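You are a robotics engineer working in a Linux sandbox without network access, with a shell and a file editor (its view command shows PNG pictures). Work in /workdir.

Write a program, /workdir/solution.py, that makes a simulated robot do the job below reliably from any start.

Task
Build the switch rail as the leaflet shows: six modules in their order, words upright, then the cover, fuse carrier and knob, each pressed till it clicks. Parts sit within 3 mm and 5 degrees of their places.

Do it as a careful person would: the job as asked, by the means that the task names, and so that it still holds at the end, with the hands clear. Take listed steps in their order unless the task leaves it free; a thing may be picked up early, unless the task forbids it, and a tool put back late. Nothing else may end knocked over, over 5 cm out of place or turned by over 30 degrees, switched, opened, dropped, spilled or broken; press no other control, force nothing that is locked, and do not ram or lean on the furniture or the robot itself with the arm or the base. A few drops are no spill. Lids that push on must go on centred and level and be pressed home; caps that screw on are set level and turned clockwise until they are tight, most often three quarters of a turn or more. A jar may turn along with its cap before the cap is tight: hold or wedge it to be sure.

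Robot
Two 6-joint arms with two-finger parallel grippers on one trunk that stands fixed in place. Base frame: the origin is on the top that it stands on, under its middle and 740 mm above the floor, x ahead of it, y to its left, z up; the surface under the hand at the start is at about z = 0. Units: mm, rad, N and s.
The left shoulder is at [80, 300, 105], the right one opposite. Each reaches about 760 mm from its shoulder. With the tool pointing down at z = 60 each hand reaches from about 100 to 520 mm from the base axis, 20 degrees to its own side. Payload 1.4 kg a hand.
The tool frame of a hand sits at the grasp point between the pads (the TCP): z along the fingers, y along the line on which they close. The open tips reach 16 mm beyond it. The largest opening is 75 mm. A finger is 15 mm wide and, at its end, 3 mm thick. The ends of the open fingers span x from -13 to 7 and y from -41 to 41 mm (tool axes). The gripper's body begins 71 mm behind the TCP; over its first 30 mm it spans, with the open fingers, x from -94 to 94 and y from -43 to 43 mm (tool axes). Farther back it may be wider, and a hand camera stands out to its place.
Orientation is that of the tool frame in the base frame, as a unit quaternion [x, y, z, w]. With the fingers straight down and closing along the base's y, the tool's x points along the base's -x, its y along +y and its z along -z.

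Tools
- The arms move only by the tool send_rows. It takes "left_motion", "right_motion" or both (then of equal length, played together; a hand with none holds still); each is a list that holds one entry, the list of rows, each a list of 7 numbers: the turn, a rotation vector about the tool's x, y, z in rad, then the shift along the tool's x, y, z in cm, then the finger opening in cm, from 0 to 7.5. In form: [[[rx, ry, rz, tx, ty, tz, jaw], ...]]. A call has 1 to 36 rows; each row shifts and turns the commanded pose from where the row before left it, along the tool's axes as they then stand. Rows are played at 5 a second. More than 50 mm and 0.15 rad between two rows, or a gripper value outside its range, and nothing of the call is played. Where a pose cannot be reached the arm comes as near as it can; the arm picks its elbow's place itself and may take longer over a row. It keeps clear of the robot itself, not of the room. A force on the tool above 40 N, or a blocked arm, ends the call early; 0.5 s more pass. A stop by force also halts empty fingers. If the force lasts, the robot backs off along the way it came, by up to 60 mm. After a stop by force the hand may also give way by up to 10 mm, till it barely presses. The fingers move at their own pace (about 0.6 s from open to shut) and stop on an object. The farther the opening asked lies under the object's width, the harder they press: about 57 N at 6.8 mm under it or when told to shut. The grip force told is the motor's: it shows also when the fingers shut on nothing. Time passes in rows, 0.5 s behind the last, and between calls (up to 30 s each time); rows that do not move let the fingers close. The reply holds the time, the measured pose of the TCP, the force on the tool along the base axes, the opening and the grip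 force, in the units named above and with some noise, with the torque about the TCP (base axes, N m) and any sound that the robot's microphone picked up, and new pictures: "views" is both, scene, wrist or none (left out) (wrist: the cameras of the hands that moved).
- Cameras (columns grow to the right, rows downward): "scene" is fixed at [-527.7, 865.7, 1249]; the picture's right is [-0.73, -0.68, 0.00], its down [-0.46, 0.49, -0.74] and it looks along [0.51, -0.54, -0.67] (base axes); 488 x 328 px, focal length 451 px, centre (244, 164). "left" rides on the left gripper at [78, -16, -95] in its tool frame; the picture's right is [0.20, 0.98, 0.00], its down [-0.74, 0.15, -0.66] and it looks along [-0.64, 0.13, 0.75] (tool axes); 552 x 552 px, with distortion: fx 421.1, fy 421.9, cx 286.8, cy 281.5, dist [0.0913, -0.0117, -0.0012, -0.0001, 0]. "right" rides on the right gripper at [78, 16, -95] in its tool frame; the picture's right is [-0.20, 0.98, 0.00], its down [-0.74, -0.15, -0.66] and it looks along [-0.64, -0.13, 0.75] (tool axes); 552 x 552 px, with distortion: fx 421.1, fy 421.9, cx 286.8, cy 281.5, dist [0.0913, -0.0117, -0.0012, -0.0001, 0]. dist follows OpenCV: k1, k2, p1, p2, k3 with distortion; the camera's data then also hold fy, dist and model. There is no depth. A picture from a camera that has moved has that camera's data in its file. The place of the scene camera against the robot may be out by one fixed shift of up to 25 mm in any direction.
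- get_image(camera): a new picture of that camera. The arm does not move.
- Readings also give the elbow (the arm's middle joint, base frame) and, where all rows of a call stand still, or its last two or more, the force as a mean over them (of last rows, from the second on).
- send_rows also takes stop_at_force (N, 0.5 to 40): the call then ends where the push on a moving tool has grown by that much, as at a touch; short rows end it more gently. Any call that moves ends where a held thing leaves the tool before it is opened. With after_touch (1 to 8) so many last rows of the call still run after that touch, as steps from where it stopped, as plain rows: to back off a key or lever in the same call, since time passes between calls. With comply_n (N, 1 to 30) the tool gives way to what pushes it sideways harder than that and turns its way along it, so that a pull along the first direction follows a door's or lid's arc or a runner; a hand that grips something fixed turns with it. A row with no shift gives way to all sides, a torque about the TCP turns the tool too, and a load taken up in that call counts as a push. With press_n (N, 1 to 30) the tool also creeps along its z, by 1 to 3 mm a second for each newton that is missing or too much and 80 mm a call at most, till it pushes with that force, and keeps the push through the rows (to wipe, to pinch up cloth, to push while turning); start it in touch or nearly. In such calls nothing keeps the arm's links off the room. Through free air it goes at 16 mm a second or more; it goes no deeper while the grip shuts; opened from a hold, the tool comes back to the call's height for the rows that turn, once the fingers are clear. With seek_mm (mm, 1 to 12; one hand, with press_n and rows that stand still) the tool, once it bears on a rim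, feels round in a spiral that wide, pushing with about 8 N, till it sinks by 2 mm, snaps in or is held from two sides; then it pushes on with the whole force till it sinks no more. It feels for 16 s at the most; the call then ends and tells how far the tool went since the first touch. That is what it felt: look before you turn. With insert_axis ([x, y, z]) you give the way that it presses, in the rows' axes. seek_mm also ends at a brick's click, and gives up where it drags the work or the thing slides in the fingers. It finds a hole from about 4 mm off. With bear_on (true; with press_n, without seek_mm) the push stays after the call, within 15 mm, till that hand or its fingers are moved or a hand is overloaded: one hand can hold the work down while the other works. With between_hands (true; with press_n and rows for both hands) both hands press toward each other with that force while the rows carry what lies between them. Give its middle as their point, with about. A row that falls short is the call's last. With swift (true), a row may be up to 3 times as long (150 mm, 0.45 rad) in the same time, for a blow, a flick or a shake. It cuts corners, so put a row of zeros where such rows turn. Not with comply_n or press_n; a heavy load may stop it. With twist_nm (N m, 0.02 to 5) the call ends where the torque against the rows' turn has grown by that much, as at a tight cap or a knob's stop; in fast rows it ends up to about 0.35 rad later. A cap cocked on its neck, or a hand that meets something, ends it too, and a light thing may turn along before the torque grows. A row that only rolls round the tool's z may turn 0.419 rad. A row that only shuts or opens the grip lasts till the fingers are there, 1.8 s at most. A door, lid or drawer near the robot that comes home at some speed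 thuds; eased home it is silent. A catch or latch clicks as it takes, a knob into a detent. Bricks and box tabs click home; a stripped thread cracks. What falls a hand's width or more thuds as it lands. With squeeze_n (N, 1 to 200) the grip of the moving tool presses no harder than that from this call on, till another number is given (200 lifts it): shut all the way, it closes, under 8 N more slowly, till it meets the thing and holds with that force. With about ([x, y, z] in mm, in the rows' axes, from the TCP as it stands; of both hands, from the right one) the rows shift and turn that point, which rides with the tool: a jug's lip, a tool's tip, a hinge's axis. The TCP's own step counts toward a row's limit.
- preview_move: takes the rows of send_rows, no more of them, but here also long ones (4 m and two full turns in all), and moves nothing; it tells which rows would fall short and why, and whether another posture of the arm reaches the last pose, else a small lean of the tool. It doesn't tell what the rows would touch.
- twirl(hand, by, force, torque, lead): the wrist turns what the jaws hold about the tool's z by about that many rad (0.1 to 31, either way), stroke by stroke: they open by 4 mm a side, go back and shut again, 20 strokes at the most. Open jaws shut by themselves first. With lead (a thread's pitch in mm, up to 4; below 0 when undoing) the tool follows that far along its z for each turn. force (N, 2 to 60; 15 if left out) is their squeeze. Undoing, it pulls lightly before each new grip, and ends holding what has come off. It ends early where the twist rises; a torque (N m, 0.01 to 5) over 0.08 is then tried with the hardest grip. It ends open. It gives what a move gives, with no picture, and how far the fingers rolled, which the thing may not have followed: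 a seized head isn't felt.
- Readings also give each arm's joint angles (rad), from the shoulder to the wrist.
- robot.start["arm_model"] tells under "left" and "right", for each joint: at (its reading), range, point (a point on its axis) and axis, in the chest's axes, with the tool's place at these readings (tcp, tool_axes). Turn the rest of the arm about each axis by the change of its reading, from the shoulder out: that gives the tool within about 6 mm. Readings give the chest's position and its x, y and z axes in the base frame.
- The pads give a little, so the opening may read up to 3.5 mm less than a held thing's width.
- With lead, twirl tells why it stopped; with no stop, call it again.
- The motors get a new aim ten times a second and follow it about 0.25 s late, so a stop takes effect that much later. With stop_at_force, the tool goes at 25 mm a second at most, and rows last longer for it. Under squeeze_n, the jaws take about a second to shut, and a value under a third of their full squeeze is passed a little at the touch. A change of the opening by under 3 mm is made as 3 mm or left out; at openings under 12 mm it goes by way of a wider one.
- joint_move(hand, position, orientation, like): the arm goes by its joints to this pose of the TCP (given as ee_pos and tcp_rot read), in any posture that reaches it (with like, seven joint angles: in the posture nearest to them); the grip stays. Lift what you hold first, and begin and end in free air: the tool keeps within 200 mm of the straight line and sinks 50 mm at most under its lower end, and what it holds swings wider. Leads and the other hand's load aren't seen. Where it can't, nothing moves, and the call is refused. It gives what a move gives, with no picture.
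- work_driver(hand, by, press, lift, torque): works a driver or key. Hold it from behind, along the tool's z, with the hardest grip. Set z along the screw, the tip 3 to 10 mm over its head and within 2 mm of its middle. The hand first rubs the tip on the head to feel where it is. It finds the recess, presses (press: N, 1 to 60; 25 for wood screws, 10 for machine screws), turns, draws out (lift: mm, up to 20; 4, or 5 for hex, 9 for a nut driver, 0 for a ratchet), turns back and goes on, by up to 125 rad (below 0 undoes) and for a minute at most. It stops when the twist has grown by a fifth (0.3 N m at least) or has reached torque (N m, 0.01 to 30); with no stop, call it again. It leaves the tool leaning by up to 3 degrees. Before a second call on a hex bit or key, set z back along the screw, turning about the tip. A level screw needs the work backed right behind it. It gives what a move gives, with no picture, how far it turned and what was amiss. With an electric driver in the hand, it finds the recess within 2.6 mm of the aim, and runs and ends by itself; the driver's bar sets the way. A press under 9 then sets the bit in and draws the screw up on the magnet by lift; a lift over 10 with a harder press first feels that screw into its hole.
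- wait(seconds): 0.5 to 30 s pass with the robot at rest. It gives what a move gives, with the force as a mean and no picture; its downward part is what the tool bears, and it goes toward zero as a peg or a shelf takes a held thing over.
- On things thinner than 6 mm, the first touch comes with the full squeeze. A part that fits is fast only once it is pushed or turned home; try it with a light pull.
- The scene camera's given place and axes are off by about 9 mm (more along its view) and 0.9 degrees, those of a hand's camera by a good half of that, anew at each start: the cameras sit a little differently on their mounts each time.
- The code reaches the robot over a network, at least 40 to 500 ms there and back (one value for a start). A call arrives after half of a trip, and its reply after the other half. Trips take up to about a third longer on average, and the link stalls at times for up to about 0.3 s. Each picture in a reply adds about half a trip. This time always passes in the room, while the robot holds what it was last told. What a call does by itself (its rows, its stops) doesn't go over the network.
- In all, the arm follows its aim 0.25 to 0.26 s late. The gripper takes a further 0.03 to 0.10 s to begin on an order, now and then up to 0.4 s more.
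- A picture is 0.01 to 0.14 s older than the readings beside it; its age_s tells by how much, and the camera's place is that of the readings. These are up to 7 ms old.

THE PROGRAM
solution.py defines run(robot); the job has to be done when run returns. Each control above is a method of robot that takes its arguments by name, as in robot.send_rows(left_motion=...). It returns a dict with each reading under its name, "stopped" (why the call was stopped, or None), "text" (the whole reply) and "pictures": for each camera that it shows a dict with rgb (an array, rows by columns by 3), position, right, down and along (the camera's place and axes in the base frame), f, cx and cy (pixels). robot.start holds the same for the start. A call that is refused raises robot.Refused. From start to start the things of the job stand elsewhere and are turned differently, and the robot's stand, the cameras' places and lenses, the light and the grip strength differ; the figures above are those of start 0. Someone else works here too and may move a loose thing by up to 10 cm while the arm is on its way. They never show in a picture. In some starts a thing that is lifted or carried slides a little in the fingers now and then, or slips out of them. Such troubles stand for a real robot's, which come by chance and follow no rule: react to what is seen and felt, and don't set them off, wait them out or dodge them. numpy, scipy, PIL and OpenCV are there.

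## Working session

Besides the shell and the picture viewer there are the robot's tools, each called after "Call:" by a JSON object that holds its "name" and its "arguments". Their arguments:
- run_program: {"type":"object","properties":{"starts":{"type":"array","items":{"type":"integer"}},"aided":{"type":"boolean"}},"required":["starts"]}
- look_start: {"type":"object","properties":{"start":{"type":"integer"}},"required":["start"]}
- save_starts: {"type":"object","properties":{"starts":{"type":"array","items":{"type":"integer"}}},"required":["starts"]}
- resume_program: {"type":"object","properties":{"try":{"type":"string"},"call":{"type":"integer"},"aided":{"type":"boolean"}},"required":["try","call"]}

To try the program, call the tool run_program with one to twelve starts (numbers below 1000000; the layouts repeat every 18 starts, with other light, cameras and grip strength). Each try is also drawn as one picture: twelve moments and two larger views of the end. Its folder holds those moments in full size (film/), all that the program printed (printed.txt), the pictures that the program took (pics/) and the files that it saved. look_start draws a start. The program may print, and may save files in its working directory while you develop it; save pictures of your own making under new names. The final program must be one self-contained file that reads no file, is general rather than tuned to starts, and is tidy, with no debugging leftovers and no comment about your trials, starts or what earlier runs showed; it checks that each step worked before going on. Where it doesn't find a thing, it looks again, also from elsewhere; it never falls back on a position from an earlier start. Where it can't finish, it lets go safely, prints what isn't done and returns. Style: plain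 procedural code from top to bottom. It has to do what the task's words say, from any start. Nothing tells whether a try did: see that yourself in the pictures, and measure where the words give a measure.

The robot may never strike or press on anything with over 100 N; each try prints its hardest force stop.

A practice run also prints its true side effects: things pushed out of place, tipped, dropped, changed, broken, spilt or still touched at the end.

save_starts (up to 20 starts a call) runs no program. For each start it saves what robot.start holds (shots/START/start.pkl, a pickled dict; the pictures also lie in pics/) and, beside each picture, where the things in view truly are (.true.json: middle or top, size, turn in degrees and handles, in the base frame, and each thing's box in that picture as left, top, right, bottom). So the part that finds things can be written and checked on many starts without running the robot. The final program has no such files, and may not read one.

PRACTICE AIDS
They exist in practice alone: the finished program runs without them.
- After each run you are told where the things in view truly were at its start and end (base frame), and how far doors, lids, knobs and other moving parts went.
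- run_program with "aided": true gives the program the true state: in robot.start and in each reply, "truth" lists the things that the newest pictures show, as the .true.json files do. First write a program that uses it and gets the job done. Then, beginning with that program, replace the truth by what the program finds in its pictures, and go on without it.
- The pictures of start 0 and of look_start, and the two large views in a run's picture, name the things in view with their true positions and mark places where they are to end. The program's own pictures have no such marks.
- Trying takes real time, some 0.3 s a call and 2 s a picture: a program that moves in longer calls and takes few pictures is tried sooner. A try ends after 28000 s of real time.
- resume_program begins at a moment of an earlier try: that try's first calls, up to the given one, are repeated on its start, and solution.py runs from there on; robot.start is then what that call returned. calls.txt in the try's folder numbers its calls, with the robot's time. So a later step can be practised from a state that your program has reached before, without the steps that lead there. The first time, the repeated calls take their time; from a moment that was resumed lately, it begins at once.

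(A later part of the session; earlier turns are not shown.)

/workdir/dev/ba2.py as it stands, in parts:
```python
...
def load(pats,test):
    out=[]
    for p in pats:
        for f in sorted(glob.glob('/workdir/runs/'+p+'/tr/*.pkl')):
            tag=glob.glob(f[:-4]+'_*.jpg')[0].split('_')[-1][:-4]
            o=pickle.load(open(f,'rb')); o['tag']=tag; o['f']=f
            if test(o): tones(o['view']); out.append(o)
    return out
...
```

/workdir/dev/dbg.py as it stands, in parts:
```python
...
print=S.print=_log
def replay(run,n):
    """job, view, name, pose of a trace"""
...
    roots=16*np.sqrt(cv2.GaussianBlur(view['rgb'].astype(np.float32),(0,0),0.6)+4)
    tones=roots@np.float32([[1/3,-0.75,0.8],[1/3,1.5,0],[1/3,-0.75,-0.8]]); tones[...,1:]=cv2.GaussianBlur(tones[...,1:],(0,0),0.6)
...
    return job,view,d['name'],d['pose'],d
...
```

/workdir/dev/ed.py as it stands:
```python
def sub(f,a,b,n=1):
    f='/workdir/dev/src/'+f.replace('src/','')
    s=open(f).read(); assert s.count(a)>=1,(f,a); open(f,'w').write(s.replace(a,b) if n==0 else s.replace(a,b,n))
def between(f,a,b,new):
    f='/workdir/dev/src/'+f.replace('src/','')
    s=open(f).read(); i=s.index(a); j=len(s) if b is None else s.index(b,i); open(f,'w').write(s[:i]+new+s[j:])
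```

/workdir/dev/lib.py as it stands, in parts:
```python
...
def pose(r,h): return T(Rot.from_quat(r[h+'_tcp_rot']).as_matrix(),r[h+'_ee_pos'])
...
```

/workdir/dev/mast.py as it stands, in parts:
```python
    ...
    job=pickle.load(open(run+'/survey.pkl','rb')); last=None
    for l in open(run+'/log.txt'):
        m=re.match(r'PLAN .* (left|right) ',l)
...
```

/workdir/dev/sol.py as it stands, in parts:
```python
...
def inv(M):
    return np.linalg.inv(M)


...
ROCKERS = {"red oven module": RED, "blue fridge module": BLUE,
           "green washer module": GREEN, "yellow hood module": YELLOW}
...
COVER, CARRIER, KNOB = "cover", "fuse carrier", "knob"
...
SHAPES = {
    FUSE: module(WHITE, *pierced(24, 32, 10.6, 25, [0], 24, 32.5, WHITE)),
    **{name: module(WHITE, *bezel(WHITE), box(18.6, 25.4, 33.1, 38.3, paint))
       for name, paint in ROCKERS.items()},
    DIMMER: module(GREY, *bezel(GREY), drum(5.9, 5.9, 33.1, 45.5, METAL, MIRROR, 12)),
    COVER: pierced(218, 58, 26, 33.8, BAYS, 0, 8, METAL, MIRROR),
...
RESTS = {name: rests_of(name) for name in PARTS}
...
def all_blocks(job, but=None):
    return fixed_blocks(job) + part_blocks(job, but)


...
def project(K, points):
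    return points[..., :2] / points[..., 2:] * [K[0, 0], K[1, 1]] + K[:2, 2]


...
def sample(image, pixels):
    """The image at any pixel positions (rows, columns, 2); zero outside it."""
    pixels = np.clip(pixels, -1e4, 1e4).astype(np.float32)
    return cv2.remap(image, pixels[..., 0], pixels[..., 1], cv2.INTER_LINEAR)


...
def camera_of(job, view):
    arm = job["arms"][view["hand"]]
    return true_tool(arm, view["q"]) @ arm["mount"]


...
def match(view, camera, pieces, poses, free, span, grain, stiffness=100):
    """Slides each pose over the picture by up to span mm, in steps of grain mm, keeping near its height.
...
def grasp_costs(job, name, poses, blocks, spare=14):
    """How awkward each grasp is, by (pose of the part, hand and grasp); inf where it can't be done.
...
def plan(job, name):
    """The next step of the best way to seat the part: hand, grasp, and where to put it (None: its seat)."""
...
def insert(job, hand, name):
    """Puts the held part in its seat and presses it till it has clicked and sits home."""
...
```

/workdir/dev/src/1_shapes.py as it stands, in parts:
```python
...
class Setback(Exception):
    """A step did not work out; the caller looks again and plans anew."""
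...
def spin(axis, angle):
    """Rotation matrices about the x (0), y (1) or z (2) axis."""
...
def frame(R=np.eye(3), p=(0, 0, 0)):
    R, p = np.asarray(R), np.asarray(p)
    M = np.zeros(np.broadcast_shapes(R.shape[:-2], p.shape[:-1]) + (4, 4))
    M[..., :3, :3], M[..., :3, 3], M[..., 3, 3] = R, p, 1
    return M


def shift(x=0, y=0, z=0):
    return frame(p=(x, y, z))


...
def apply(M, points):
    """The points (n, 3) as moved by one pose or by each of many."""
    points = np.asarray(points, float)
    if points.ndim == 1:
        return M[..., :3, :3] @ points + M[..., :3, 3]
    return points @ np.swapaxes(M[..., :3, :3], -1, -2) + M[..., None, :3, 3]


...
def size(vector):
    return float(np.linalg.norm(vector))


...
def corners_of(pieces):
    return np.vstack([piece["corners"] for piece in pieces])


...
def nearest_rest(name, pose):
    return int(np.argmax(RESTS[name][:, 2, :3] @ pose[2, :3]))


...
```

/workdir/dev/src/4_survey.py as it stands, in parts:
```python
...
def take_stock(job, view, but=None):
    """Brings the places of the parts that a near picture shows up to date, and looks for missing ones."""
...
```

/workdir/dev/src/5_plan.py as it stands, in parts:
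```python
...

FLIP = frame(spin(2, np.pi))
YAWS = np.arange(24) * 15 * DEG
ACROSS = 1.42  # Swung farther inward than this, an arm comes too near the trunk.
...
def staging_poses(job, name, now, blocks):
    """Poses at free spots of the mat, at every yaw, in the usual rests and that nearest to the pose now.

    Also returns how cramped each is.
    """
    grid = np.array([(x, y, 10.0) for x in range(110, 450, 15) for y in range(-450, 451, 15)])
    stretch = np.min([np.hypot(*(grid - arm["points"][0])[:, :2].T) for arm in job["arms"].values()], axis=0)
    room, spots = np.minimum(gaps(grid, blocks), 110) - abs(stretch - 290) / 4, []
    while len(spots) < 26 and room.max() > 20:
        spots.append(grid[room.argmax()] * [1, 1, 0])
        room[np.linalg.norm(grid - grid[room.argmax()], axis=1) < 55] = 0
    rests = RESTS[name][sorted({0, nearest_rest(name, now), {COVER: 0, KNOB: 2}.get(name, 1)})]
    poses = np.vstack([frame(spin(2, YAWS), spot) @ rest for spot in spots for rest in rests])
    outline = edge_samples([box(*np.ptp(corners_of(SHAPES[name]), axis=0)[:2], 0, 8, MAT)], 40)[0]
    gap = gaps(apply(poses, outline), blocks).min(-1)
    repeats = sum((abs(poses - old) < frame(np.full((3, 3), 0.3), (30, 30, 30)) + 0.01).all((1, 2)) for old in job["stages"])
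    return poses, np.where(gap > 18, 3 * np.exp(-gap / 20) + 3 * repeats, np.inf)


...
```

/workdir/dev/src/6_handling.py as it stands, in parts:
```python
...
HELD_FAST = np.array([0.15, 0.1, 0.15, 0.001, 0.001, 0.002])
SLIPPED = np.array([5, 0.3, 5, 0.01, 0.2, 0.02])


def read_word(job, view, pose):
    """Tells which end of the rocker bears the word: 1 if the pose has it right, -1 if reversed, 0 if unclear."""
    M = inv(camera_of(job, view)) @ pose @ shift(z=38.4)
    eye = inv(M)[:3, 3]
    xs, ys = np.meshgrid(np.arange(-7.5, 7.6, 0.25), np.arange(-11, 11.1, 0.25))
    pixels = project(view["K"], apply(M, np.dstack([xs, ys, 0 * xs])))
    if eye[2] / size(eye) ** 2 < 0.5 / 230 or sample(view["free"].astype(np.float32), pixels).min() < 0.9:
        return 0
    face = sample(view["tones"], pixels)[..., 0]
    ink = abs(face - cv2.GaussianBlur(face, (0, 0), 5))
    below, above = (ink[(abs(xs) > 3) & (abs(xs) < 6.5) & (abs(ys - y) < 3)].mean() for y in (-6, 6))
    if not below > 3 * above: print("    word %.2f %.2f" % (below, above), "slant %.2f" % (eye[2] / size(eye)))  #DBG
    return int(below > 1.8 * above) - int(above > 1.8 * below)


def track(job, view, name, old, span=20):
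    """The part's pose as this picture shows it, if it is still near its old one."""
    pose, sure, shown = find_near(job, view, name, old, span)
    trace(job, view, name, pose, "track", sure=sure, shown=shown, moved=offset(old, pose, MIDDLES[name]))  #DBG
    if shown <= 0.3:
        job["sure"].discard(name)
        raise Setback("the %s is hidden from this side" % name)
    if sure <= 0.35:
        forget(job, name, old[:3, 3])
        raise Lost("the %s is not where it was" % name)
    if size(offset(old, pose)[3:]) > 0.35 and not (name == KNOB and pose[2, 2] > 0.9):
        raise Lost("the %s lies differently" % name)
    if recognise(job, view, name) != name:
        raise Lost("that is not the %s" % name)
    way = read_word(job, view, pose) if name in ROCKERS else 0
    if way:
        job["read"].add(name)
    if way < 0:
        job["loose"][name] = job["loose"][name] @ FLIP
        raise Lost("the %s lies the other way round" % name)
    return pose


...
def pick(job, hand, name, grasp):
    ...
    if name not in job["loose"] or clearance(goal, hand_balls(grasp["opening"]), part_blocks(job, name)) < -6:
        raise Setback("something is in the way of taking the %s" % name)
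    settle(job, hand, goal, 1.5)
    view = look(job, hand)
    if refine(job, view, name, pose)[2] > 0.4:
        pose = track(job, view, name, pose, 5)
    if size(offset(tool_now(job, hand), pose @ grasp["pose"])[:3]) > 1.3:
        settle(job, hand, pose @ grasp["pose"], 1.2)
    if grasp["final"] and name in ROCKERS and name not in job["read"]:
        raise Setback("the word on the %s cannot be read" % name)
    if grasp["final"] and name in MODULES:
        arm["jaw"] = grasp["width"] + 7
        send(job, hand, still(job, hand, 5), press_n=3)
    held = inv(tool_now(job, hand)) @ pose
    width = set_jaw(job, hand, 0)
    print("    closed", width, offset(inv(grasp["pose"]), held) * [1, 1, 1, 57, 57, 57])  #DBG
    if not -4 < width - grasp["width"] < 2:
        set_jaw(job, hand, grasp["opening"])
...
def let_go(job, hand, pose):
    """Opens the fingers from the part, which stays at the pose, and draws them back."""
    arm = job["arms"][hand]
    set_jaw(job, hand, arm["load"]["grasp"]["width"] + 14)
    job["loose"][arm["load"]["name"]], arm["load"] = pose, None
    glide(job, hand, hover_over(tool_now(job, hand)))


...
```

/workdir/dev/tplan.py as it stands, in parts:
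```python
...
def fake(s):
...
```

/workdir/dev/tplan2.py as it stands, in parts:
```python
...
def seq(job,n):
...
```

```bash
cd /workdir/dev; cat src/7_fitting.py src/9_run.py; cat wrap_full.py; cat dbg.py; cat build.sh
```

```text
# ---------------------------------------------------------------- pressing parts home

# How far each part sinks from the mouth of its seat; the opening and height at which the tips press on it.
DEPTHS = {**dict.fromkeys(MODULES, 22), COVER: 9, CARRIER: 8, KNOB: 12}
SHOULDERS = {**dict.fromkeys(MODULES, (37, 24)), COVER: (44, 8), CARRIER: (12, 19), KNOB: (12, 18)}


def see_seat(job, view, name, part, rail):
    """The rail's pose as a close picture shows it round the part, which is at the pose `part`."""
    camera = camera_of(job, view)
    free = view["free"] & ~silhouette(view, SHAPES[name], inv(camera) @ part, 7)
    mouth = SEATS[name][:3, 3] + [0, 0, DEPTHS[name]]
    pose, agreement = fit_edges([(view, camera, rail_pieces(job), free, ())], rail, mouth,
                                np.r_[4, 4, 4, [0.02] * 3], (16, 12, 8, 5, 3, 2), 2)
    trace(job, view, "rail", pose, "rail", ag=agreement, moved=offset(job["rail"], pose, mouth), part=offset(SEATS[name], inv(pose) @ part))  #DBG
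    if agreement < 0.5:
        raise Setback("the seat of the %s does not show clearly" % name)
    return pose


def feel_in(job, hand, name, seat):
    """Lowers the part lightly, aiming anew after each miss, until it sinks into the seat (a pose as seen)."""
    held, depth = job["arms"][hand]["load"]["pose"], DEPTHS[name]
    places = np.dstack(np.meshgrid(*[np.arange(-3, 3.1, 0.25)] * 2))
    belief = np.exp(-np.linalg.norm(places, axis=2) / 0.6)
    where = lambda: (inv(seat) @ tool_now(job, hand) @ held)[:3, 3]
    for _ in range(6):
        aim = places.reshape(-1, 2)[cv2.GaussianBlur(belief, (0, 0), 2).argmax()]
        for height in (4.5, 3, 1.5):
            glide(job, hand, seat @ shift(*aim, depth + height) @ inv(held))
        send(job, hand, still(job, hand, 6), press_n=5)
        print("    probe", aim, where(), job["reply"].get(hand + "_mean force"))  #DBG
        if where()[2] < (depth + 0.3 if name == CARRIER else 0.85 * depth - 0.5):
            send(job, hand, still(job, hand, 8), press_n=12 if name == CARRIER else 8)
            print("    slid", where())  #DBG
            if where()[2] < 0.6 * depth:
                return True
        belief *= 1 - 0.85 * np.exp(-np.square(places - where()[:2]).sum(2) / 0.8)
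    glide(job, hand, seat @ shift(z=38) @ inv(held))
    return False


def enter(job, hand, name):
    """Steers the held part into the mouth of its seat; returns the rail's pose as seen, and the seat in it."""
    arm, rail = job["arms"][hand], job["rail"]
    load, seats = arm["load"], seats_of(name)
    seats = seats[across(seats @ inv(load["pose"]))]
    q, margin = reach(arm, shift(z=38) @ rail @ seats @ inv(load["pose"]))
    seat = seats[(np.minimum(margin, 0.4) + np.minimum(room_gauge(job, hand)(q).min(1), 10) / 100).argmax()]
    above = lambda height, aside=0: rail @ shift(0, aside, height) @ seat @ inv(load["pose"])
    for _ in range(5):
        sides = np.array([above(38, aside) for aside in (-75, 75)])
        q, margin = reach(arm, sides)
        ease = np.minimum(margin, 0.2) * 5 + np.minimum(room_gauge(job, hand)(q).min(1), 12) / 10
        travel(job, hand, sides[(ease - np.abs(q - angles_now(job, hand)).max(1) / 2).argmax()])
        see_load(job, look(job, hand))
        for height in (38, 20 if name == COVER else DEPTHS[name] + 5):
            if not glide(job, hand, above(height), 25):
                raise Setback("the %s hand was stopped on its way to the seat" % hand)
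            view = look(job, hand)
            if not load_steady(job, view):
                glide(job, hand, above(38))
                break
            if height == 38 or name != COVER:
                rail = see_seat(job, view, name, tool_now(job, hand) @ load["pose"], rail)
        else:
            if feel_in(job, hand, name, rail @ seat):
                return rail, seat
    raise Setback("the %s does not go into its seat" % name)


def press(job, hand, clicks):
    """Presses down, harder and harder, until there have been more than so many clicks."""
    for force in (20, 30):
        if job["clicks"] <= clicks:
            send(job, hand, still(job, hand, 10), press_n=force)
            print("    pressed", force, tool_now(job, hand)[:3, 3], job["reply"][hand + "_wrist_force"])  #DBG
    if job["clicks"] <= clicks:
        send(job, hand, [[0, 0, 0, 0, 0, 0.12, job["arms"][hand]["jaw"] / 10]] * 20)
        print("    pushed", tool_now(job, hand)[:3, 3], job["reply"][hand + "_wrist_force"])  #DBG


def see_in_seat(job, hand, name, rail, seat):
    """How high a part that was let go stands above its seat, or None if it does not show in it."""
    view = look(job, hand)
    try:
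        rail = see_seat(job, view, name, rail @ seat, rail)
    except Setback:
        return None
    sight = (view, camera_of(job, view), SHAPES[name], view["free"], moved(rail_pieces(job), rail))
    fits = [fit_edges([sight], rail @ shift(z=z) @ seat, MIDDLES[name], np.r_[0.05, 0.05, 4, [0.002] * 3],
                      (8, 5, 3, 2), 1.5) for z in np.arange(0, DEPTHS[name] + 3, 3)]
    pose, edges = max(fits, key=lambda fit: fit[1] + 0.05 * (fit is fits[0]))
    trace(job, view, name, pose, "seat", edges=edges, off=offset(seat, inv(rail) @ pose))  #DBG
    return (inv(rail) @ pose - seat)[2, 3] if edges > 0.35 else None


def press_on_top(job, hand, name, seat, grip, clicks):
    """Presses with the fingertips, turned as in the grip, on a part in its seat; returns how high it stays."""
    opening, height = SHOULDERS[name]
    goal = seat @ frame(grip[:3, :3], (0, 0, height + TIP))
    set_jaw(job, hand, opening)
    settle(job, hand, shift(z=DEPTHS[name] + 2) @ goal)
    send(job, hand, still(job, hand, 12), press_n=5)
    press(job, hand, clicks)
    height = (tool_now(job, hand) - goal)[2, 3]
    glide(job, hand, hover_over(goal))
    return height


def insert(job, hand, name):
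    """Puts the held part in its seat and presses it till it has clicked and sits home."""
    load, clicks = job["arms"][hand]["load"], job["clicks"]
    rail, seat = enter(job, hand, name)
    if name in MODULES:
        set_jaw(job, hand, SHOULDERS[name][0])
    press(job, hand, clicks)
    height = (inv(rail) @ tool_now(job, hand) @ load["pose"] - seat)[2, 3]
    print("    down", offset(seat, inv(rail) @ tool_now(job, hand) @ load["pose"]) * [1, 1, 1, 57, 57, 57])  #DBG
    if job["clicks"] <= clicks and name not in MODULES:
        raise Setback("the %s does not click" % name)
    send(job, hand, still(job, hand, 4), press_n=3)
    let_go(job, hand, job["rail"] @ shift(z=max(0, height + 3)) @ seat)
    seen = see_in_seat(job, hand, name, rail, seat)
    for _ in range(3):
        if job["clicks"] <= clicks and seen is not None:
            height = press_on_top(job, hand, name, rail @ seat, load["grasp"]["pose"], clicks)
            seen = see_in_seat(job, hand, name, rail, seat)
    clicked, felt_home, seen_home = job["clicks"] > clicks, height < 2, seen is not None and seen < 1.5
    if np.count_nonzero([clicked, felt_home, seen_home]) < 2:
        raise Setback("the %s has not gone home" % name)
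    del job["loose"][name]
    job["seated"].append(name)
    job["dropped"].discard(name)
# ---------------------------------------------------------------- the job

def new_job(robot):
    """What is known to begin with; until the leaflet is found, it may stand anywhere ahead of the hands."""
    job = dict(robot=robot, reply=robot.start, arms={hand: read_arm(robot.start, hand) for hand in HANDS},
               rail=None, sightings=[], doubt=None, loose={}, seated=[], clicks=0, read=set(),
               sure=set(), dropped=set(), wanted=None, stages=[],
               failures={name: np.zeros(2 * len(GRASPS[name])) for name in PARTS},
               floor=70, dice=np.random.default_rng(0))
    front = 30 + max(tool_now(job, hand)[0, 3] for hand in HANDS)
    job["furniture"] = [("leaflet", frame(spin(2, -90 * DEG), (front, y, 0))) for y in (-600, -300, 0, 300, 600)]
    return job


def fit_part(job, name):
    """Finds a part, regrasps it as needed and seats it, starting afresh after each setback."""
    job["stages"] = []
    for _ in range(30):
        grasp = None
        try:
            empty_hands(job)
            locate(job, [name])
            hand, grasp, target = plan(job, name)
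            print("PLAN", name, hand, grasp["width"], grasp["opening"], "tilt %.0f" % (np.arccos(-(job["loose"][name] @ grasp["pose"])[2, 2]) / DEG), job["loose"][name][:2, 3], "->", "seat" if target is None else (target[:2, 3], target[2, 2].round()), "c%.1f" % job["dbg1"])  #DBG
            pick(job, hand, name, grasp)
            if target is None:
                insert(job, hand, name)
                return
            job["stages"].append(target)
            put_down(job, hand, target)
            job["failures"][name][:] = 0
        except Unseen:
            raise
        except Setback as why:
            print("Trying again: %s." % why)
            on_setback(job, why)  #DBG
            if grasp is not None:
                blame(job, name, grasp, 0.4 if isinstance(why, Lost) else 2.5)
            for hand in HANDS:
                back_off(job, hand)
    raise Setback("the %s could not be fitted" % name)


def withdraw(job):
    """Leaves both hands empty and away from the rail."""
    for _ in range(4):
        try:
            empty_hands(job)
            for hand in HANDS:
                park(job, hand)
            return
        except Setback:
            for hand in HANDS:
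                back_off(job, hand)


def run(robot):
    job = new_job(robot)
    try:
        survey(job)
        checkpoint(job, "survey")  #DBG
        for name in PARTS:
            fit_part(job, name)
            checkpoint(job, "c%d" % PARTS.index(name))  #DBG
    except (Setback, robot.Refused) as why:
        print("Giving up: %s." % why)
    withdraw(job)
    left = [name for name in PARTS if name not in job["seated"]]
    print("Not fitted: %s." % ", ".join(left) if left else "All nine parts are fitted.")
import sys,os; sys.path.insert(0,'/workdir/dev')
from dbg import *
def run(robot):
    try: S.run(robot)
    finally: print('== setbacks',SB[0],'cpu %.0f wall %.0f'%(time.process_time(),time.time()-T0))
import pickle, numpy as np, time, os
np.set_printoptions(precision=2,suppress=True,linewidth=200)
import sol as S; T0=time.time()
KIND={'switch rail cover':S.COVER,'black fuse carrier':S.CARRIER,'dimmer knob':S.KNOB,**{n:n for n in S.MODULES}}
def truths(lst): return {KIND[t['name']]:t for t in lst if t['name'] in KIND}
def record(robot):
    """wraps the robot so that all replies are kept"""
    log=[]
    class R:
        start=robot.start; Refused=robot.Refused
        def __getattr__(s,n):
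            def f(**k):
                r=getattr(robot,n)(**k); log.append((n,k,r)); return r
            return f
    return R(),log
def report(job,T):
    for n in S.PARTS:
        if n not in job['loose']: print('   MISSING',n,T.get(n,{}).get('centre')); continue
        M=job['loose'][n]; c=S.apply(M,S.MIDDLES[n]); t=T.get(n)
        if t: print('   %-20s'%n,c,'err',c-t['centre'],'tilt %.0f/%d'%(np.degrees(np.arccos(np.clip(M[2,2],-1,1))),t['tilt']),'yaw %.1f'%((np.degrees(np.arctan2(M[1,1],M[0,1]))-90-t['yaw']+90)%180-90))
import cv2
N=[0]
def overlay(view,camera,pieces,pose,col=(255,0,255),im=None,sc=1):
    im=cv2.resize(view['rgb'],None,fx=sc,fy=sc,interpolation=cv2.INTER_CUBIC) if im is None else im
    P,D=S.edge_samples(pieces,1.5 if len(pieces)<9 else 3)
    try: idx,px,*_=S.visible_edges(view,pieces,S.inv(camera)@pose,P,D,view['free'],0)
    except Exception: return im
    for u in px: cv2.circle(im,tuple(np.round((u+.5)*sc-.5).astype(int)),0,col,-1)
    return im
def fmt(v):
    if isinstance(v,np.ndarray) and v.shape==(6,): v=v*[1,1,1,57.3,57.3,57.3]
    if isinstance(v,np.ndarray): return '['+' '.join('%.1f'%x for x in v.ravel())+']'
    return '%.2f'%v if isinstance(v,(float,np.floating)) else str(v)
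def trace(job,view,name,pose,tag,**k):
    N[0]+=1
    print('%3d t%.0f %s %s %s %s'%(N[0],job['reply']['t'],view['hand'][0],name[:6],tag,' '.join(a+'='+fmt(v) for a,v in k.items())))
    if os.environ.get('NOTRACE'): return
    os.makedirs('tr',exist_ok=True)
    im=view['rgb'].copy() if pose is None else overlay(view,S.camera_of(job,view),S.rail_pieces(job) if name=='rail' else S.SHAPES[name],pose)
    if pose is not None:
        slim={k:v for k,v in job.items() if k not in('robot','reply','arms','failures')}
        slim['reply']={k:v for k,v in job['reply'].items() if k!='pictures'}
        slim['arms']={h:dict(a,view=None) for h,a in job['arms'].items()}
        pickle.dump(dict(job=slim,view={k:view[k] for k in ('hand','K','rgb','free','opening','q','inside')},camera=S.camera_of(job,view),name=name,pose=pose,seated=list(job['seated']),tag=tag,info=k),open('tr/%03d.pkl'%N[0],'wb'))
    cv2.imwrite('tr/%03d_%s_%s.jpg'%(N[0],view['hand'],tag),im[...,::-1],[1,95])
S.trace=trace
def checkpoint(job,name):
    pickle.dump({k:v for k,v in job.items() if k!="robot"},open(name+".pkl","wb")); print("checkpoint",name,"t",job["reply"]["t"],"cpu %.0f wall %.0f"%(time.process_time(),time.time()-T0))
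def restore(robot,path):
    job=pickle.load(open('/workdir/runs/'+path+'.pkl','rb'))
    if isinstance(job,tuple):
        job=job[2]
        for a in job['arms'].values(): a['mount']=S.shift(z=-1.5)@a['mount']; a['errors'][8]+=1.5
    job['robot']=robot
    if 'left_ee_pos' in robot.start: job['reply']=robot.start
    job.setdefault('read',set()); job.setdefault('stages',[]); job.setdefault('dropped',set()); job.setdefault('last',{}); job['floor']=job['floor'] or 35; job['failures']={n:np.zeros(2*len(S.GRASPS[n])) for n in S.PARTS}
    return job
SB=[0]
def on_setback(job,why):
    SB[0]+=1
    if not isinstance(why,S.Lost) or 'other way' not in str(why): checkpoint(job,'sb%d'%SB[0])
    if SB[0]>=int(os.environ.get('MAXSB',12)): raise RuntimeError('too many setbacks')
S.on_setback=on_setback
S.checkpoint=checkpoint
def keep_views(job,views):
    if os.environ.get('KEEPV'): pickle.dump(({k:v for k,v in job.items() if k!='robot'},[{k:v for k,v in w.items() if k not in('tones',)} for w in views]),open('views.pkl','wb'))
S.keep_views=keep_views
def compare(job):
    from tplan import fake
    T=fake(int(os.getcwd().split('start')[-1])%18)
    print(' rail',fmt(S.offset(T['rail'],job['rail'])),'sightings',[sum(s['hand']==h for s in job['sightings']) for h in S.HANDS])
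    for n,M in job['furniture']:
        d=min((S.offset(t,M) for k,t in T['furniture'] if k==n),key=S.size)[[0,1,5]]*[1,1,57]
        if S.size(d)>12: print('== ',n,fmt(d))
    for n in S.PARTS:
        if n not in job['loose']: print('== MISSING',n); continue
        if n not in T['loose']: continue
        d=S.offset(T['loose'][n],job['loose'][n],S.MIDDLES[n]); up=job['loose'][n][2,2]-T['loose'][n][2,2]
        if S.size(d[:3])>10 or abs(up)>.2: print('== ',n,fmt(d),'up %.2f'%up)
_cp=checkpoint
def checkpoint(job,name):
    _cp(job,name)
    if name=='survey': compare(job)
S.checkpoint=checkpoint
import builtins
def _log(*a,**k):
    with open('log.txt','a') as f: builtins.print(*a,**k,file=f)
    if a and isinstance(a[0],str) and a[0].startswith(('==','Giving','Not fit','All nine','FAIL')): builtins.print(*a,**k)
print=S.print=_log

def replay(run,n):
    """job, view, name, pose of a trace"""
    d=pickle.load(open('/workdir/runs/%s/tr/%03d.pkl'%(run,n),'rb')); job,view=d['job'],d['view']; job.setdefault('dropped',set())
    roots=16*np.sqrt(cv2.GaussianBlur(view['rgb'].astype(np.float32),(0,0),0.6)+4)
    tones=roots@np.float32([[1/3,-0.75,0.8],[1/3,1.5,0],[1/3,-0.75,-0.8]]); tones[...,1:]=cv2.GaussianBlur(tones[...,1:],(0,0),0.6)
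    view['up']=d['camera'][2,:3]; view['tones']=tones; view['scores']=S.paint_scores(job['arms'][view['hand']],view['rgb'],view['free'])
    return job,view,d['name'],d['pose'],d
def from_trace(robot,run,n):
    job,view,name,pose,d=replay(run,n); job['robot']=robot; job.setdefault('stages',[]); job.setdefault('dropped',set())
    if 'left_ee_pos' in robot.start: job['reply']=robot.start
    job['failures']={n:np.zeros(2*len(S.GRASPS[n])) for n in S.PARTS}
    full=pickle.load(open('/workdir/runs/%s/survey.pkl'%run,'rb'))
    for h,a in job['arms'].items(): a['view']=full['arms'][h]['view']
    return job,name,pose
#!/bin/bash
# build.sh -> dev/sol.py (with debug lines) and dev/final.py (without)
cd /workdir/dev
for f in src/[0-9]*.py; do cat $f; echo; echo; done | python3 -c "
import sys,re
s=re.sub(r'\n{4,}','\n\n\n',sys.stdin.read()).rstrip()+'\n'
open('sol.py','w').write(s)
open('final.py','w').write(''.join(l for l in s.splitlines(True) if not l.rstrip().endswith('#DBG')))
"
python3 -c "import ast;ast.parse(open('/workdir/dev/sol.py').read());ast.parse(open('/workdir/dev/final.py').read())"
```

```bash
cd /workdir/dev; cat tplan2.py; cat t55.py; sed -n 1,40p tplan.py; ls ../runs | tr '\n' ' '; du -sh ../runs; df -h /workdir | tail -1
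```

```text
from tplan import *
import builtins; P=builtins.print
def seq(job,n):
    out=[]
    for k in range(7):
        M=job['loose'][n]
        if M[2,2]>.9 and n in S.ROCKERS: job['read'].add(n)
        try: h,g,tg=S.plan(job,n); c=job['dbg1']
        except S.Setback as e: out.append('FAIL'); break
        if tg is None: out.append('%s seat c%.1f'%(h[0],c)); break
        out.append('%s w%d >%.0f c%.1f T%.0f'%(h[0],g['width'],np.degrees(np.arccos(np.clip(tg[2,2],-1,1))),c,job['dbg'])); job['loose'][n]=S.at_rest(n,tg)
    return out
if __name__=='__main__':
  rng=np.random.default_rng(0)
  for n in (S.PARTS[1],S.FUSE,S.DIMMER,S.CARRIER,S.KNOB):
    for i,r in enumerate(S.RESTS[n]):
        if i==0 or (n!=S.KNOB and i in(2,4,6)) or (n in(S.FUSE,S.DIMMER) and i!=5): continue
        job=fake(3); job['loose']={n:S.frame(S.spin(2,rng.uniform(0,6.3)),(230,-220,0))@r}; t0=time.time()
        P(n[:6],i,' | '.join(seq(job,n)),'%.0fs'%(time.time()-t0))
from dbg import *
from builtins import print
os.chdir('/workdir/dev/v'); 
import dbg; S.print=print; dbg.print=print
for run,ns,name in (('038_start43',[171,173],S.KNOB),('040_start43',range(1,8),S.KNOB),('038_start55',[68],'blue fridge module')):
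    for n in ns:
        job,view,_,pose,d=replay(run,n); job['loose'].pop(name,None); job['dropped']={name}; t=time.time()
        S.take_stock(job,view); print(run,n,job['loose'].get(name,np.eye(4))[:3,2:].T.ravel(),'%.1fs'%(time.time()-t))
from dbg import *
from builtins import print
import json,sys
def truepose(t,sgn=-1):
    R=S.spin(2,np.radians(t['yaw']))@S.spin(1,sgn*np.radians(t['tilt']))
    return S.frame(R,np.array(t['centre'])-R@[0,0,t['size'][2]/2])
def fake(s):
    st=pickle.load(open(f'/workdir/shots/{s}/start.pkl','rb'))
    class R: start=st
    job=S.new_job(R); job['floor']=35; job['furniture']=[]
    T={t['name']:t for c in ('scene','left','right') for t in json.load(open(f'/workdir/shots/{s}/pics/000_{c}.true.json'))['things']}
    for n,t in T.items():
        if n in KIND:
            M=truepose(t); M[2,3]-=S.apply(M,S.corners_of(S.SHAPES[KIND[n]]))[:,2].min(); job['loose'][KIND[n]]=M
    c=np.array(T['rail housing carton']['centre'])
    job['rail']=S.frame(S.spin(2,-np.pi/2),(c[0]-215,c[1]-500,0))
    for n in ('rail housing carton','rail module carton'):
        t=T[n]; job['furniture'].append(('carton',S.frame(S.spin(2,np.radians(t['yaw'])),(*t['centre'][:2],0))))
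    t=T['switch rail leaflet']; job['furniture'].append(('leaflet',S.frame(S.spin(2,np.radians(t['yaw'])),(*t['centre'][:2],0))@S.shift(0,-96.5,0)))
    return job
if __name__=='__main__':
  for s in map(int,sys.argv[1:]):
    job=fake(s); t0=time.time(); print('start',s,'missing',[n for n in S.PARTS if n not in job['loose']])
    for n in S.PARTS:
        if n not in job['loose']: continue
        out=[]
        for k in range(6):
            M=job['loose'][n]
            if M[2,2]>.9 and n in S.ROCKERS: job['read'].add(n)
            try: h,g,tg=S.plan(job,n); c=job['dbg1']
            except S.Setback as e: out.append('FAIL '+str(e)+str(M[:2,3])); break
            G=M@g['pose']; tilt=lambda G:np.degrees(np.arccos(min(1,-G[2,2])))*np.sign(G[2,0])
            if tg is None: out.append('%s seat c%.1f'%(h[0],c)); break
            out.append('%s w%d/%d %+.0f>%+.0f (%d,%d) c%.1f T%.1f'%(h[0],g['width'],g['opening'],tilt(G),tilt(tg@g['pose']),*tg[:2,3],c,job['dbg'])); job['loose'][n]=S.at_rest(n,tg)
        print('  %-6s'%n[:6],' | '.join(out))
        del job['loose'][n]; job['seated'].append(n)
    print('  time',time.time()-t0)
002_start1 003_start2 004_start2 005_start2 006_start11 006_start2 006_start7 007_start7 008_start7 009_start7 010_start7 011_start7 012_start7 013_start7 014_start7 015_start7 016_start7 017_start7 018_start7 019_start7 020_start7 021_start7 022_start7 023_start7 024_start0 024_start4 025_start18 025_start19 025_start21 025_start23 026_start23 026_start24 026_start26 026_start27 026_start28 026_start29 027_start24 027_start29 028_start38 028_start39 029_start36 029_start37 029_start40 029_start44 029_start45 029_start46 030_start44 031_start44 032_start44 033_start45 034_start45 035_start4 036_start30 036_start31 036_start32 036_start33 036_start34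 036_start35 036_start41 036_start58 037_start41 037_start58 038_start30 038_start31 038_start32 038_start33 038_start34 038_start35 038_start43 038_start55 038_start57 038_start60 038_start63 038_start64 039_start55 040_start43 15G	../runs
/dev/vda        252G   17G   65G  21% /
```

```bash
cd /workdir/dev; cat > t56.py <<'E'
from dbg import *
from builtins import print
import glob,re
tiles=[];items=[]
for run in sorted(glob.glob('/workdir/runs/03[78]_*'))+['/workdir/runs/040_start43']:
    for l in open(run+'/log.txt'):
        m=re.match(r'\s*(\d+) t\d+ \w knob (track|hunt)',l)
        if m: items.append((os.path.basename(run),int(m.group(1))))
print(len(items))
for run,n in items:
    try: job,view,name,pose,d=replay(run,n)
    except Exception as e: continue
    M=S.inv(d['camera'])@pose@S.shift(z=18)
    xs,ys=np.meshgrid(*[np.arange(-15,15,.25)]*2)
    px=S.project(view['K'],S.apply(M,np.dstack([xs,ys,0*xs])))
    im=S.sample(view['rgb'],px).copy(); cv2.putText(im,'%s:%d'%(run[-2:],n),(2,10),0,.35,(255,0,255)); tiles.append(im)
while len(tiles)%10: tiles.append(tiles[0]*0)
cv2.imwrite('v/a.png',np.vstack([np.hstack(tiles[i:i+10]) for i in range(0,len(tiles),10)])[...,::-1])
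pickle.dump(items,open('knobs.pkl','wb'))
E
python3 t56.py
```

```text
66
```

View /workdir/dev/v/a.png

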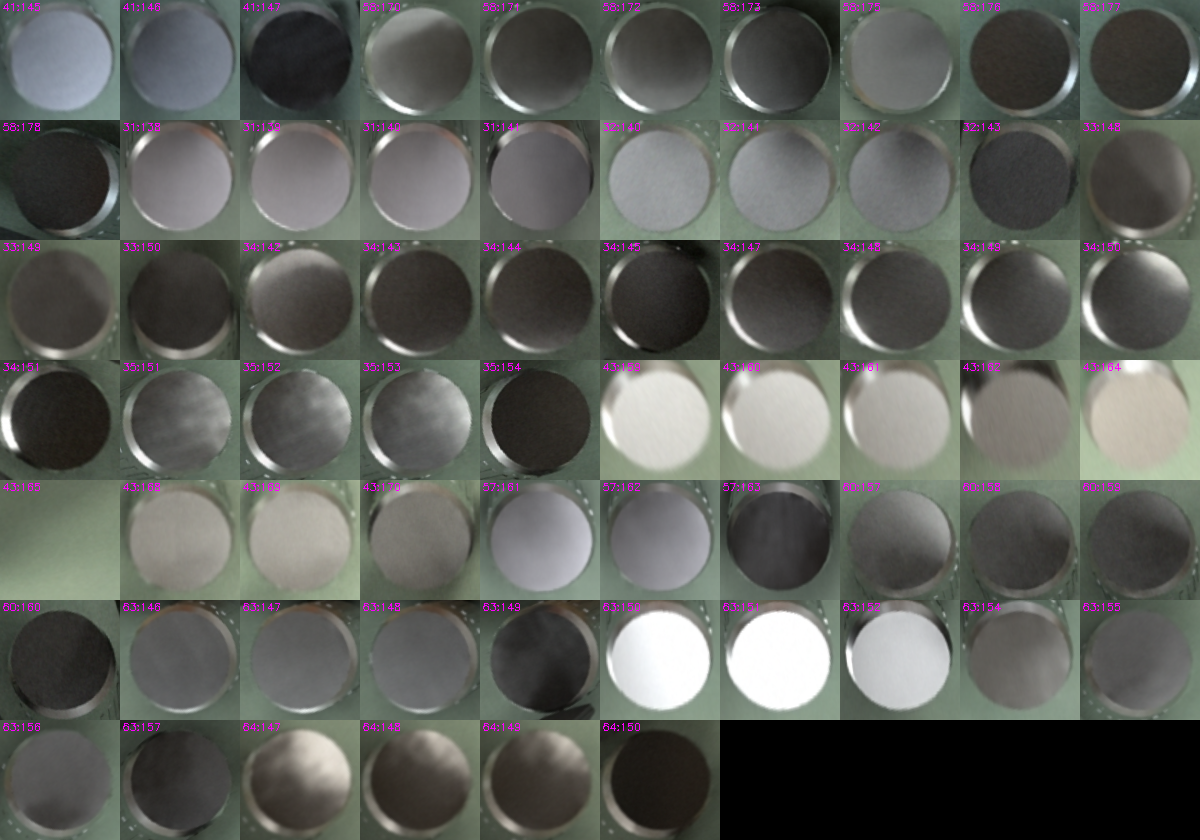

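```bash
cd /workdir/dev; cat > t57.py <<'E'
from dbg import *
from builtins import print
os.chdir('/workdir/dev/v'); S.trace=lambda *a,**k:None
tiles=[];out=[]
for run,ns in (('038_start43',[171,173]),('040_start43',range(1,8))):
    for n in ns:
        job,view,_,pose,d=replay(run,n); job['loose'].pop(S.KNOB,None); job['dropped']={S.KNOB}
        S.take_stock(job,view)
        if S.KNOB not in job['loose']: continue
        pose=job['loose'][S.KNOB]; out.append((run,n,pose))
        for z in (0,18):
            M=S.inv(d['camera'])@pose@S.shift(z=z); eye=S.inv(M)[:3,3]
            xs,ys=np.meshgrid(*[np.arange(-15,15,.25)]*2)
            px=S.project(view['K'],S.apply(M,np.dstack([xs,ys,0*xs])))
            im=S.sample(view['rgb'],px).copy(); cv2.putText(im,'%d z%d %.2f %d'%(n,z,eye[2]/S.size(eye),S.size(eye)),(2,10),0,.35,(255,0,255)); tiles.append(im)
while len(tiles)%8: tiles.append(tiles[0]*0)
cv2.imwrite('a.png',np.vstack([np.hstack(tiles[i:i+8]) for i in range(0,len(tiles),8)])[...,::-1])
pickle.dump(out,open('../lying.pkl','wb'))
E
python3 t57.py; echo done
```

```text
done
```

View /workdir/dev/v/a.png

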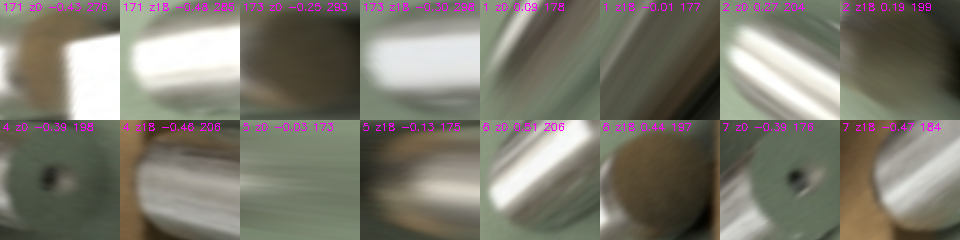

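```bash
cd /workdir/dev; cp -r src src_bak_ctx7; cat > e60.py <<'E'
from ed import *
between('src/6_handling.py','def read_word(','def track(','''def read_face(job, view, name, pose):
    """Looks for a rocker's word or the knob's bore: 1 if the pose has it right, -1 if reversed, 0 if unclear."""
    M = inv(camera_of(job, view)) @ pose
    side = -1 if name == KNOB and inv(M)[2, 3] < 0 else 1
    M = (M if side > 0 else M @ REVERSED[name]) @ shift(z=corners_of(SHAPES[name])[:, 2].max())
    eye = inv(M)[:3, 3]
    xs, ys = np.meshgrid(np.arange(-7.5, 7.6, 0.25), np.arange(-11, 11.1, 0.25))
    pixels = project(view["K"], apply(M, np.dstack([xs, ys, 0 * xs])))
    if eye[2] / size(eye) ** 2 < 0.5 / 230 or sample(view["free"].astype(np.float32), pixels).min() < 0.9:
        return 0
    face = sample(view["tones"], pixels)[..., 0]
    ink = abs(face - cv2.GaussianBlur(face, (0, 0), 5))
    if name == KNOB:
        middle, round_it = (ink[abs(np.hypot(xs, ys) - radius) < 1.2].mean() + 0.15 for radius in (2.6, 6.5))
        if middle > 1.3 * round_it: print("    bore %.2f %.2f" % (middle, round_it), "slant %.2f" % (eye[2] / size(eye)))  #DBG
        return side * (int(middle < 1.5 * round_it) - int(middle > 2.2 * round_it))
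    below, above = (ink[(abs(xs) > 3) & (abs(xs) < 6.5) & (abs(ys - y) < 3)].mean() for y in (-6, 6))
    if not below > 3 * above: print("    word %.2f %.2f" % (below, above), "slant %.2f" % (eye[2] / size(eye)))  #DBG
    return int(below > 1.8 * above) - int(above > 1.8 * below)


''')
sub('src/6_handling.py','''SLIPPED = np.array([5, 0.3, 5, 0.01, 0.2, 0.02])
''','''SLIPPED = np.array([5, 0.3, 5, 0.01, 0.2, 0.02])
REVERSED = {**dict.fromkeys(ROCKERS, frame(spin(2, np.pi))), KNOB: frame(spin(0, np.pi), (0, 0, 18))}
''')
sub('src/5_plan.py','''FLIP = frame(spin(2, np.pi))
''','')
sub('src/6_handling.py',''' > 0.35 and not (name == KNOB and pose[2, 2] > 0.9):''',''' > 0.35:''')
sub('src/6_handling.py','''way = read_word(job, view, pose) if name in ROCKERS else 0''','''way = read_face(job, view, name, pose) if name in REVERSED else 0''')
sub('src/6_handling.py','''job["loose"][name] @ FLIP''','''job["loose"][name] @ REVERSED[name]''')
sub('src/6_handling.py','''    if grasp["final"] and name in ROCKERS and name not in job["read"]:
        raise Setback("the word on the %s cannot be read" % name)''','''    if grasp["final"] and name in REVERSED and name not in job["read"]:
        raise Setback("it does not show which way round the %s lies" % name)''')
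sub('src/7_fitting.py','''    let_go(job, hand, job["rail"] @ shift(z=max(0, height + 3)) @ seat)
''','''    let_go(job, hand, job["rail"] @ shift(z=max(0, height + 3)) @ seat)
    job["dropped"].add(name)
''')
E
python3 e60.py; cat ed.py; grep -n "FLIP\|read_word" src/* *.py | grep -v "^sol\|^final\|^e[0-9]"; ./build.sh
cat > t58.py <<'E'
from dbg import *
from builtins import print
S.print=print
os.chdir('/workdir/dev/v')
r=[]
for run,n in pickle.load(open('../knobs.pkl','rb')):
    job,view,name,pose,d=replay(run,n); r.append(S.read_face(job,view,name,pose))
print(r)
for run,n,pose in pickle.load(open('../lying.pkl','rb')):
    job,view,name,_,d=replay(run,n); print(n,pose[:2,2],S.read_face(job,view,S.KNOB,pose))
E
python3 t58.py
```

```text
def sub(f,a,b,n=1):
    f='/workdir/dev/src/'+f.replace('src/','')
    s=open(f).read(); assert s.count(a)>=1,(f,a); open(f,'w').write(s.replace(a,b) if n==0 else s.replace(a,b,n))
def between(f,a,b,new):
    f='/workdir/dev/src/'+f.replace('src/','')
    s=open(f).read(); i=s.index(a); j=len(s) if b is None else s.index(b,i); open(f,'w').write(s[:i]+new+s[j:])
t45.py:20:    if abs(S.offset(model(arm,np.zeros(15),ss[0]),rail)[5])>2: rail=rail@S.FLIP
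t46.py:5:    if abs(S.offset(model(arm,np.zeros(15),ss[0]),rail)[5])>2: rail=rail@S.FLIP
[1, 1, 1, 1, 1, 1, 1, 1, 1, 1, 1, 1, 1, 1, 1, 1, 1, 1, 1, 1, 1, 1, 1, 1, 1, 1, 1, 1, 1, 1, 1, 1, 1, 1, 1, 1, 1, 1, 1, 1, 1, 1, 1, 1, 1, 1, 1, 1, 1, 1, 1, 1, 1, 1, 0, 1, 1, 1, 1, 1, 1, 1, 1, 1, 1, 1]
171 [ 1.   -0.04] 0
173 [ 1.   -0.06] 0
1 [-1.    0.05] 0
2 [-1.    0.02] 0
4 [-1.    0.01] 0
5 [-1.    0.02] 0
6 [-1.    0.01] 1
7 [-1. -0.] -1
```

```bash
cd /workdir/dev; cat > e61.py <<'E'
from ed import *
between('src/6_handling.py','        middle, round_it = ','    below, above =','''        spot = cv2.GaussianBlur(ink, (0, 0), 4)[np.hypot(xs, ys) < 5].max() / (np.median(ink) + 0.5)
        if spot > 1.5: print("    bore %.2f %.2f" % (spot, np.median(ink)), "slant %.2f" % (eye[2] / size(eye)))  #DBG
        return side * (int(spot < 2) - int(spot > 3))
''')
E
python3 e61.py; ./build.sh; python3 t58.py
```

```text
    bore 2.09 0.98 slant 0.98
    bore 1.62 0.88 slant 0.87
    bore 2.13 1.58 slant 0.85
    bore 2.28 1.57 slant 0.84
    bore 1.70 1.52 slant 0.84
    bore 1.62 1.00 slant 0.85
    bore 1.89 1.03 slant 0.85
    bore 1.64 0.59 slant 0.88
    bore 1.76 1.70 slant 0.85
    bore 1.69 1.00 slant 0.85
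    bore 2.31 0.96 slant 0.86
[1, 1, 1, 0, 1, 1, 1, 1, 1, 1, 1, 1, 1, 1, 1, 1, 1, 1, 1, 1, 1, 1, 1, 1, 1, 1, 1, 1, 1, 1, 1, 0, 0, 1, 1, 1, 1, 1, 1, 1, 1, 1, 1, 1, 1, 1, 1, 1, 1, 1, 1, 1, 1, 1, 0, 1, 1, 1, 1, 1, 1, 1, 1, 1, 0, 1]
171 [ 1.   -0.04] 0
173 [ 1.   -0.06] 0
1 [-1.    0.05] 0
2 [-1.    0.02] 0
4 [-1.    0.01] 0
5 [-1.    0.02] 0
6 [-1.    0.01] 1
    bore 10.16 1.00 slant 0.39
7 [-1. -0.] 1
```

```bash
cd /workdir/dev; python3 - <<'E'
from ed import *
sub('src/6_handling.py','int(spot < 2) - int(spot > 3)','int(spot < 3) - int(spot > 4)')
sub('src/6_handling.py','if spot > 1.5: print','if spot > 2.5: print')
E
./build.sh; cd v; time timeout 560 python3 ../tplan2.py; cat log.txt | tail -3
```

```text
real	9m20.029s
user	13m44.079s
sys	0m50.808s
cat: log.txt: No such file or directory
```

```bash
cd /workdir/dev/v; cat > ../t59.py <<'E'
import sys; sys.path.insert(0,'/workdir/dev')
from tplan2 import *
import cProfile,pstats
n=S.PARTS[1]
job=fake(3); job['loose']={n:S.frame(S.spin(2,1.0),(230,-220,0))@S.RESTS[n][5]}
t=time.time()
cProfile.run('r=S.plan(job,n)','p.out'); P(time.time()-t,job['dbg'],len(S.GRASPS[n]))
pstats.Stats('p.out').sort_stats('cumtime').print_stats(14)
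E
timeout 500 python3 -u ../t59.py | cut -c1-150
```

```text
68.25740432739258 15.333384669473919 234
Tue Dec 29 13:01:42 2026    p.out

         97967 function calls in 68.253 seconds

   Ordered by: cumulative time
   List reduced from 193 to 14 due to restriction <14>

   ncalls  tottime  percall  cumtime  percall filename:lineno(function)
        1    0.000    0.000   68.253   68.253 {built-in method builtins.exec}
        1    0.000    0.000   68.253   68.253 <string>:1(<module>)
        1    0.002    0.002   68.253   68.253 /workdir/dev/sol.py:1589(plan)
        2    0.017    0.008   68.196   34.098 /workdir/dev/sol.py:1571(best_regrasp)
        2    0.038    0.019   68.092   34.046 /workdir/dev/sol.py:1548(releases)
       13    0.728    0.056   68.061    5.235 /workdir/dev/sol.py:1487(grasp_costs)
      104    0.600    0.006   38.323    0.368 /workdir/dev/sol.py:453(clearance)
      134   30.248    0.226   36.959    0.276 /workdir/dev/sol.py:441(gaps)
       52    5.982    0.115   23.656    0.455 /workdir/dev/sol.py:460(own_gap)
       78    4.498    0.058   10.337    0.133 /workdir/dev/sol.py:310(chain)
     8472    6.338    0.001    6.338    0.001 /workdir/dev/sol.py:447(<genexpr>)
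     1203    5.790    0.005    5.790    0.005 {method 'reduce' of 'numpy.ufunc' objects}
     3696    5.267    0.001    5.285    0.001 /workdir/dev/sol.py:71(apply)
       52    0.735    0.014    3.090    0.059 /workdir/dev/sol.py:350(reach)
```

```bash
cd /workdir/dev/v; cat > ../t59.py <<'E'
import sys; sys.path.insert(0,'/workdir/dev')
from tplan2 import *
n=S.DIMMER
for yaw in (1.0,):
    job=fake(3); job['loose']={n:S.frame(S.spin(2,yaw),(230,-220,0))@S.RESTS[n][5]}
    t=time.time(); c=S.grasp_costs(job,n,job['loose'][n][None],S.all_blocks(job,n))[0]
    for k in np.flatnonzero(np.isfinite(c)):
        g=S.GRASPS[n][k%len(S.GRASPS[n])]; P(k,g['width'],'%.1f'%c[k],'approach in part',g['pose'][:3,2],'world',(job['loose'][n]@g['pose'])[2,2].round(2))
    P(seq(job,n),time.time()-t)
E
timeout 560 python3 -u ../t59.py | cut -c1-250 | tail -30
```

```text
23 46 1.6 approach in part [0.97 0.   0.26] world -0.88
25 46 0.6 approach in part [0.99 0.   0.13] world -0.81
27 46 1.1 approach in part [ 1.  0. -0.] world -0.73
197 46 2.1 approach in part [0.99 0.   0.12] world -0.81
236 46 12.8 approach in part [0. 0. 1.] world -0.68
238 46 14.1 approach in part [0.13 0.   0.99] world -0.77
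240 46 9.1 approach in part [0.26 0.   0.97] world -0.85
242 46 4.9 approach in part [0.38 0.   0.92] world -0.91
244 46 2.2 approach in part [0.5  0.   0.87] world -0.96
246 46 0.7 approach in part [0.61 0.   0.79] world -0.99
248 46 0.2 approach in part [0.71 0.   0.71] world -1.0
250 46 0.1 approach in part [0.79 0.   0.61] world -1.0
252 46 0.1 approach in part [0.87 0.   0.5 ] world -0.97
254 46 0.2 approach in part [0.92 0.   0.38] world -0.94
256 46 0.6 approach in part [0.97 0.   0.26] world -0.88
258 46 1.9 approach in part [0.99 0.   0.13] world -0.81
428 46 1.8 approach in part [0.93 0.   0.37] world -0.93
430 46 4.4 approach in part [0.99 0.   0.12] world -0.81
['FAIL'] 62.93943786621094
```

```bash
cd /workdir/dev; python3 - <<'E'
from ed import *
sub('src/5_plan.py','''    rests = RESTS[name][sorted({0, nearest_rest(name, now), {COVER: 0, KNOB: 2}.get(name, 1)})]
''','''    side = max({COVER: [0], KNOB: [2]}.get(name, [1, 2]), key=lambda rest: RESTS[name][rest, 2, :3] @ now[2, :3])
    rests = RESTS[name][sorted({0, nearest_rest(name, now), side})]
''')
sub('src/5_plan.py','''at every yaw, in the usual rests and that nearest to the pose now.''','''at every yaw: upright, on the nearer side, and lying as now.''')
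E
./build.sh; cd v; (timeout 3000 python3 -u ../tplan2.py > ../p2.txt 2>&1 &) ; sleep 5; echo started
```

```text
started
```

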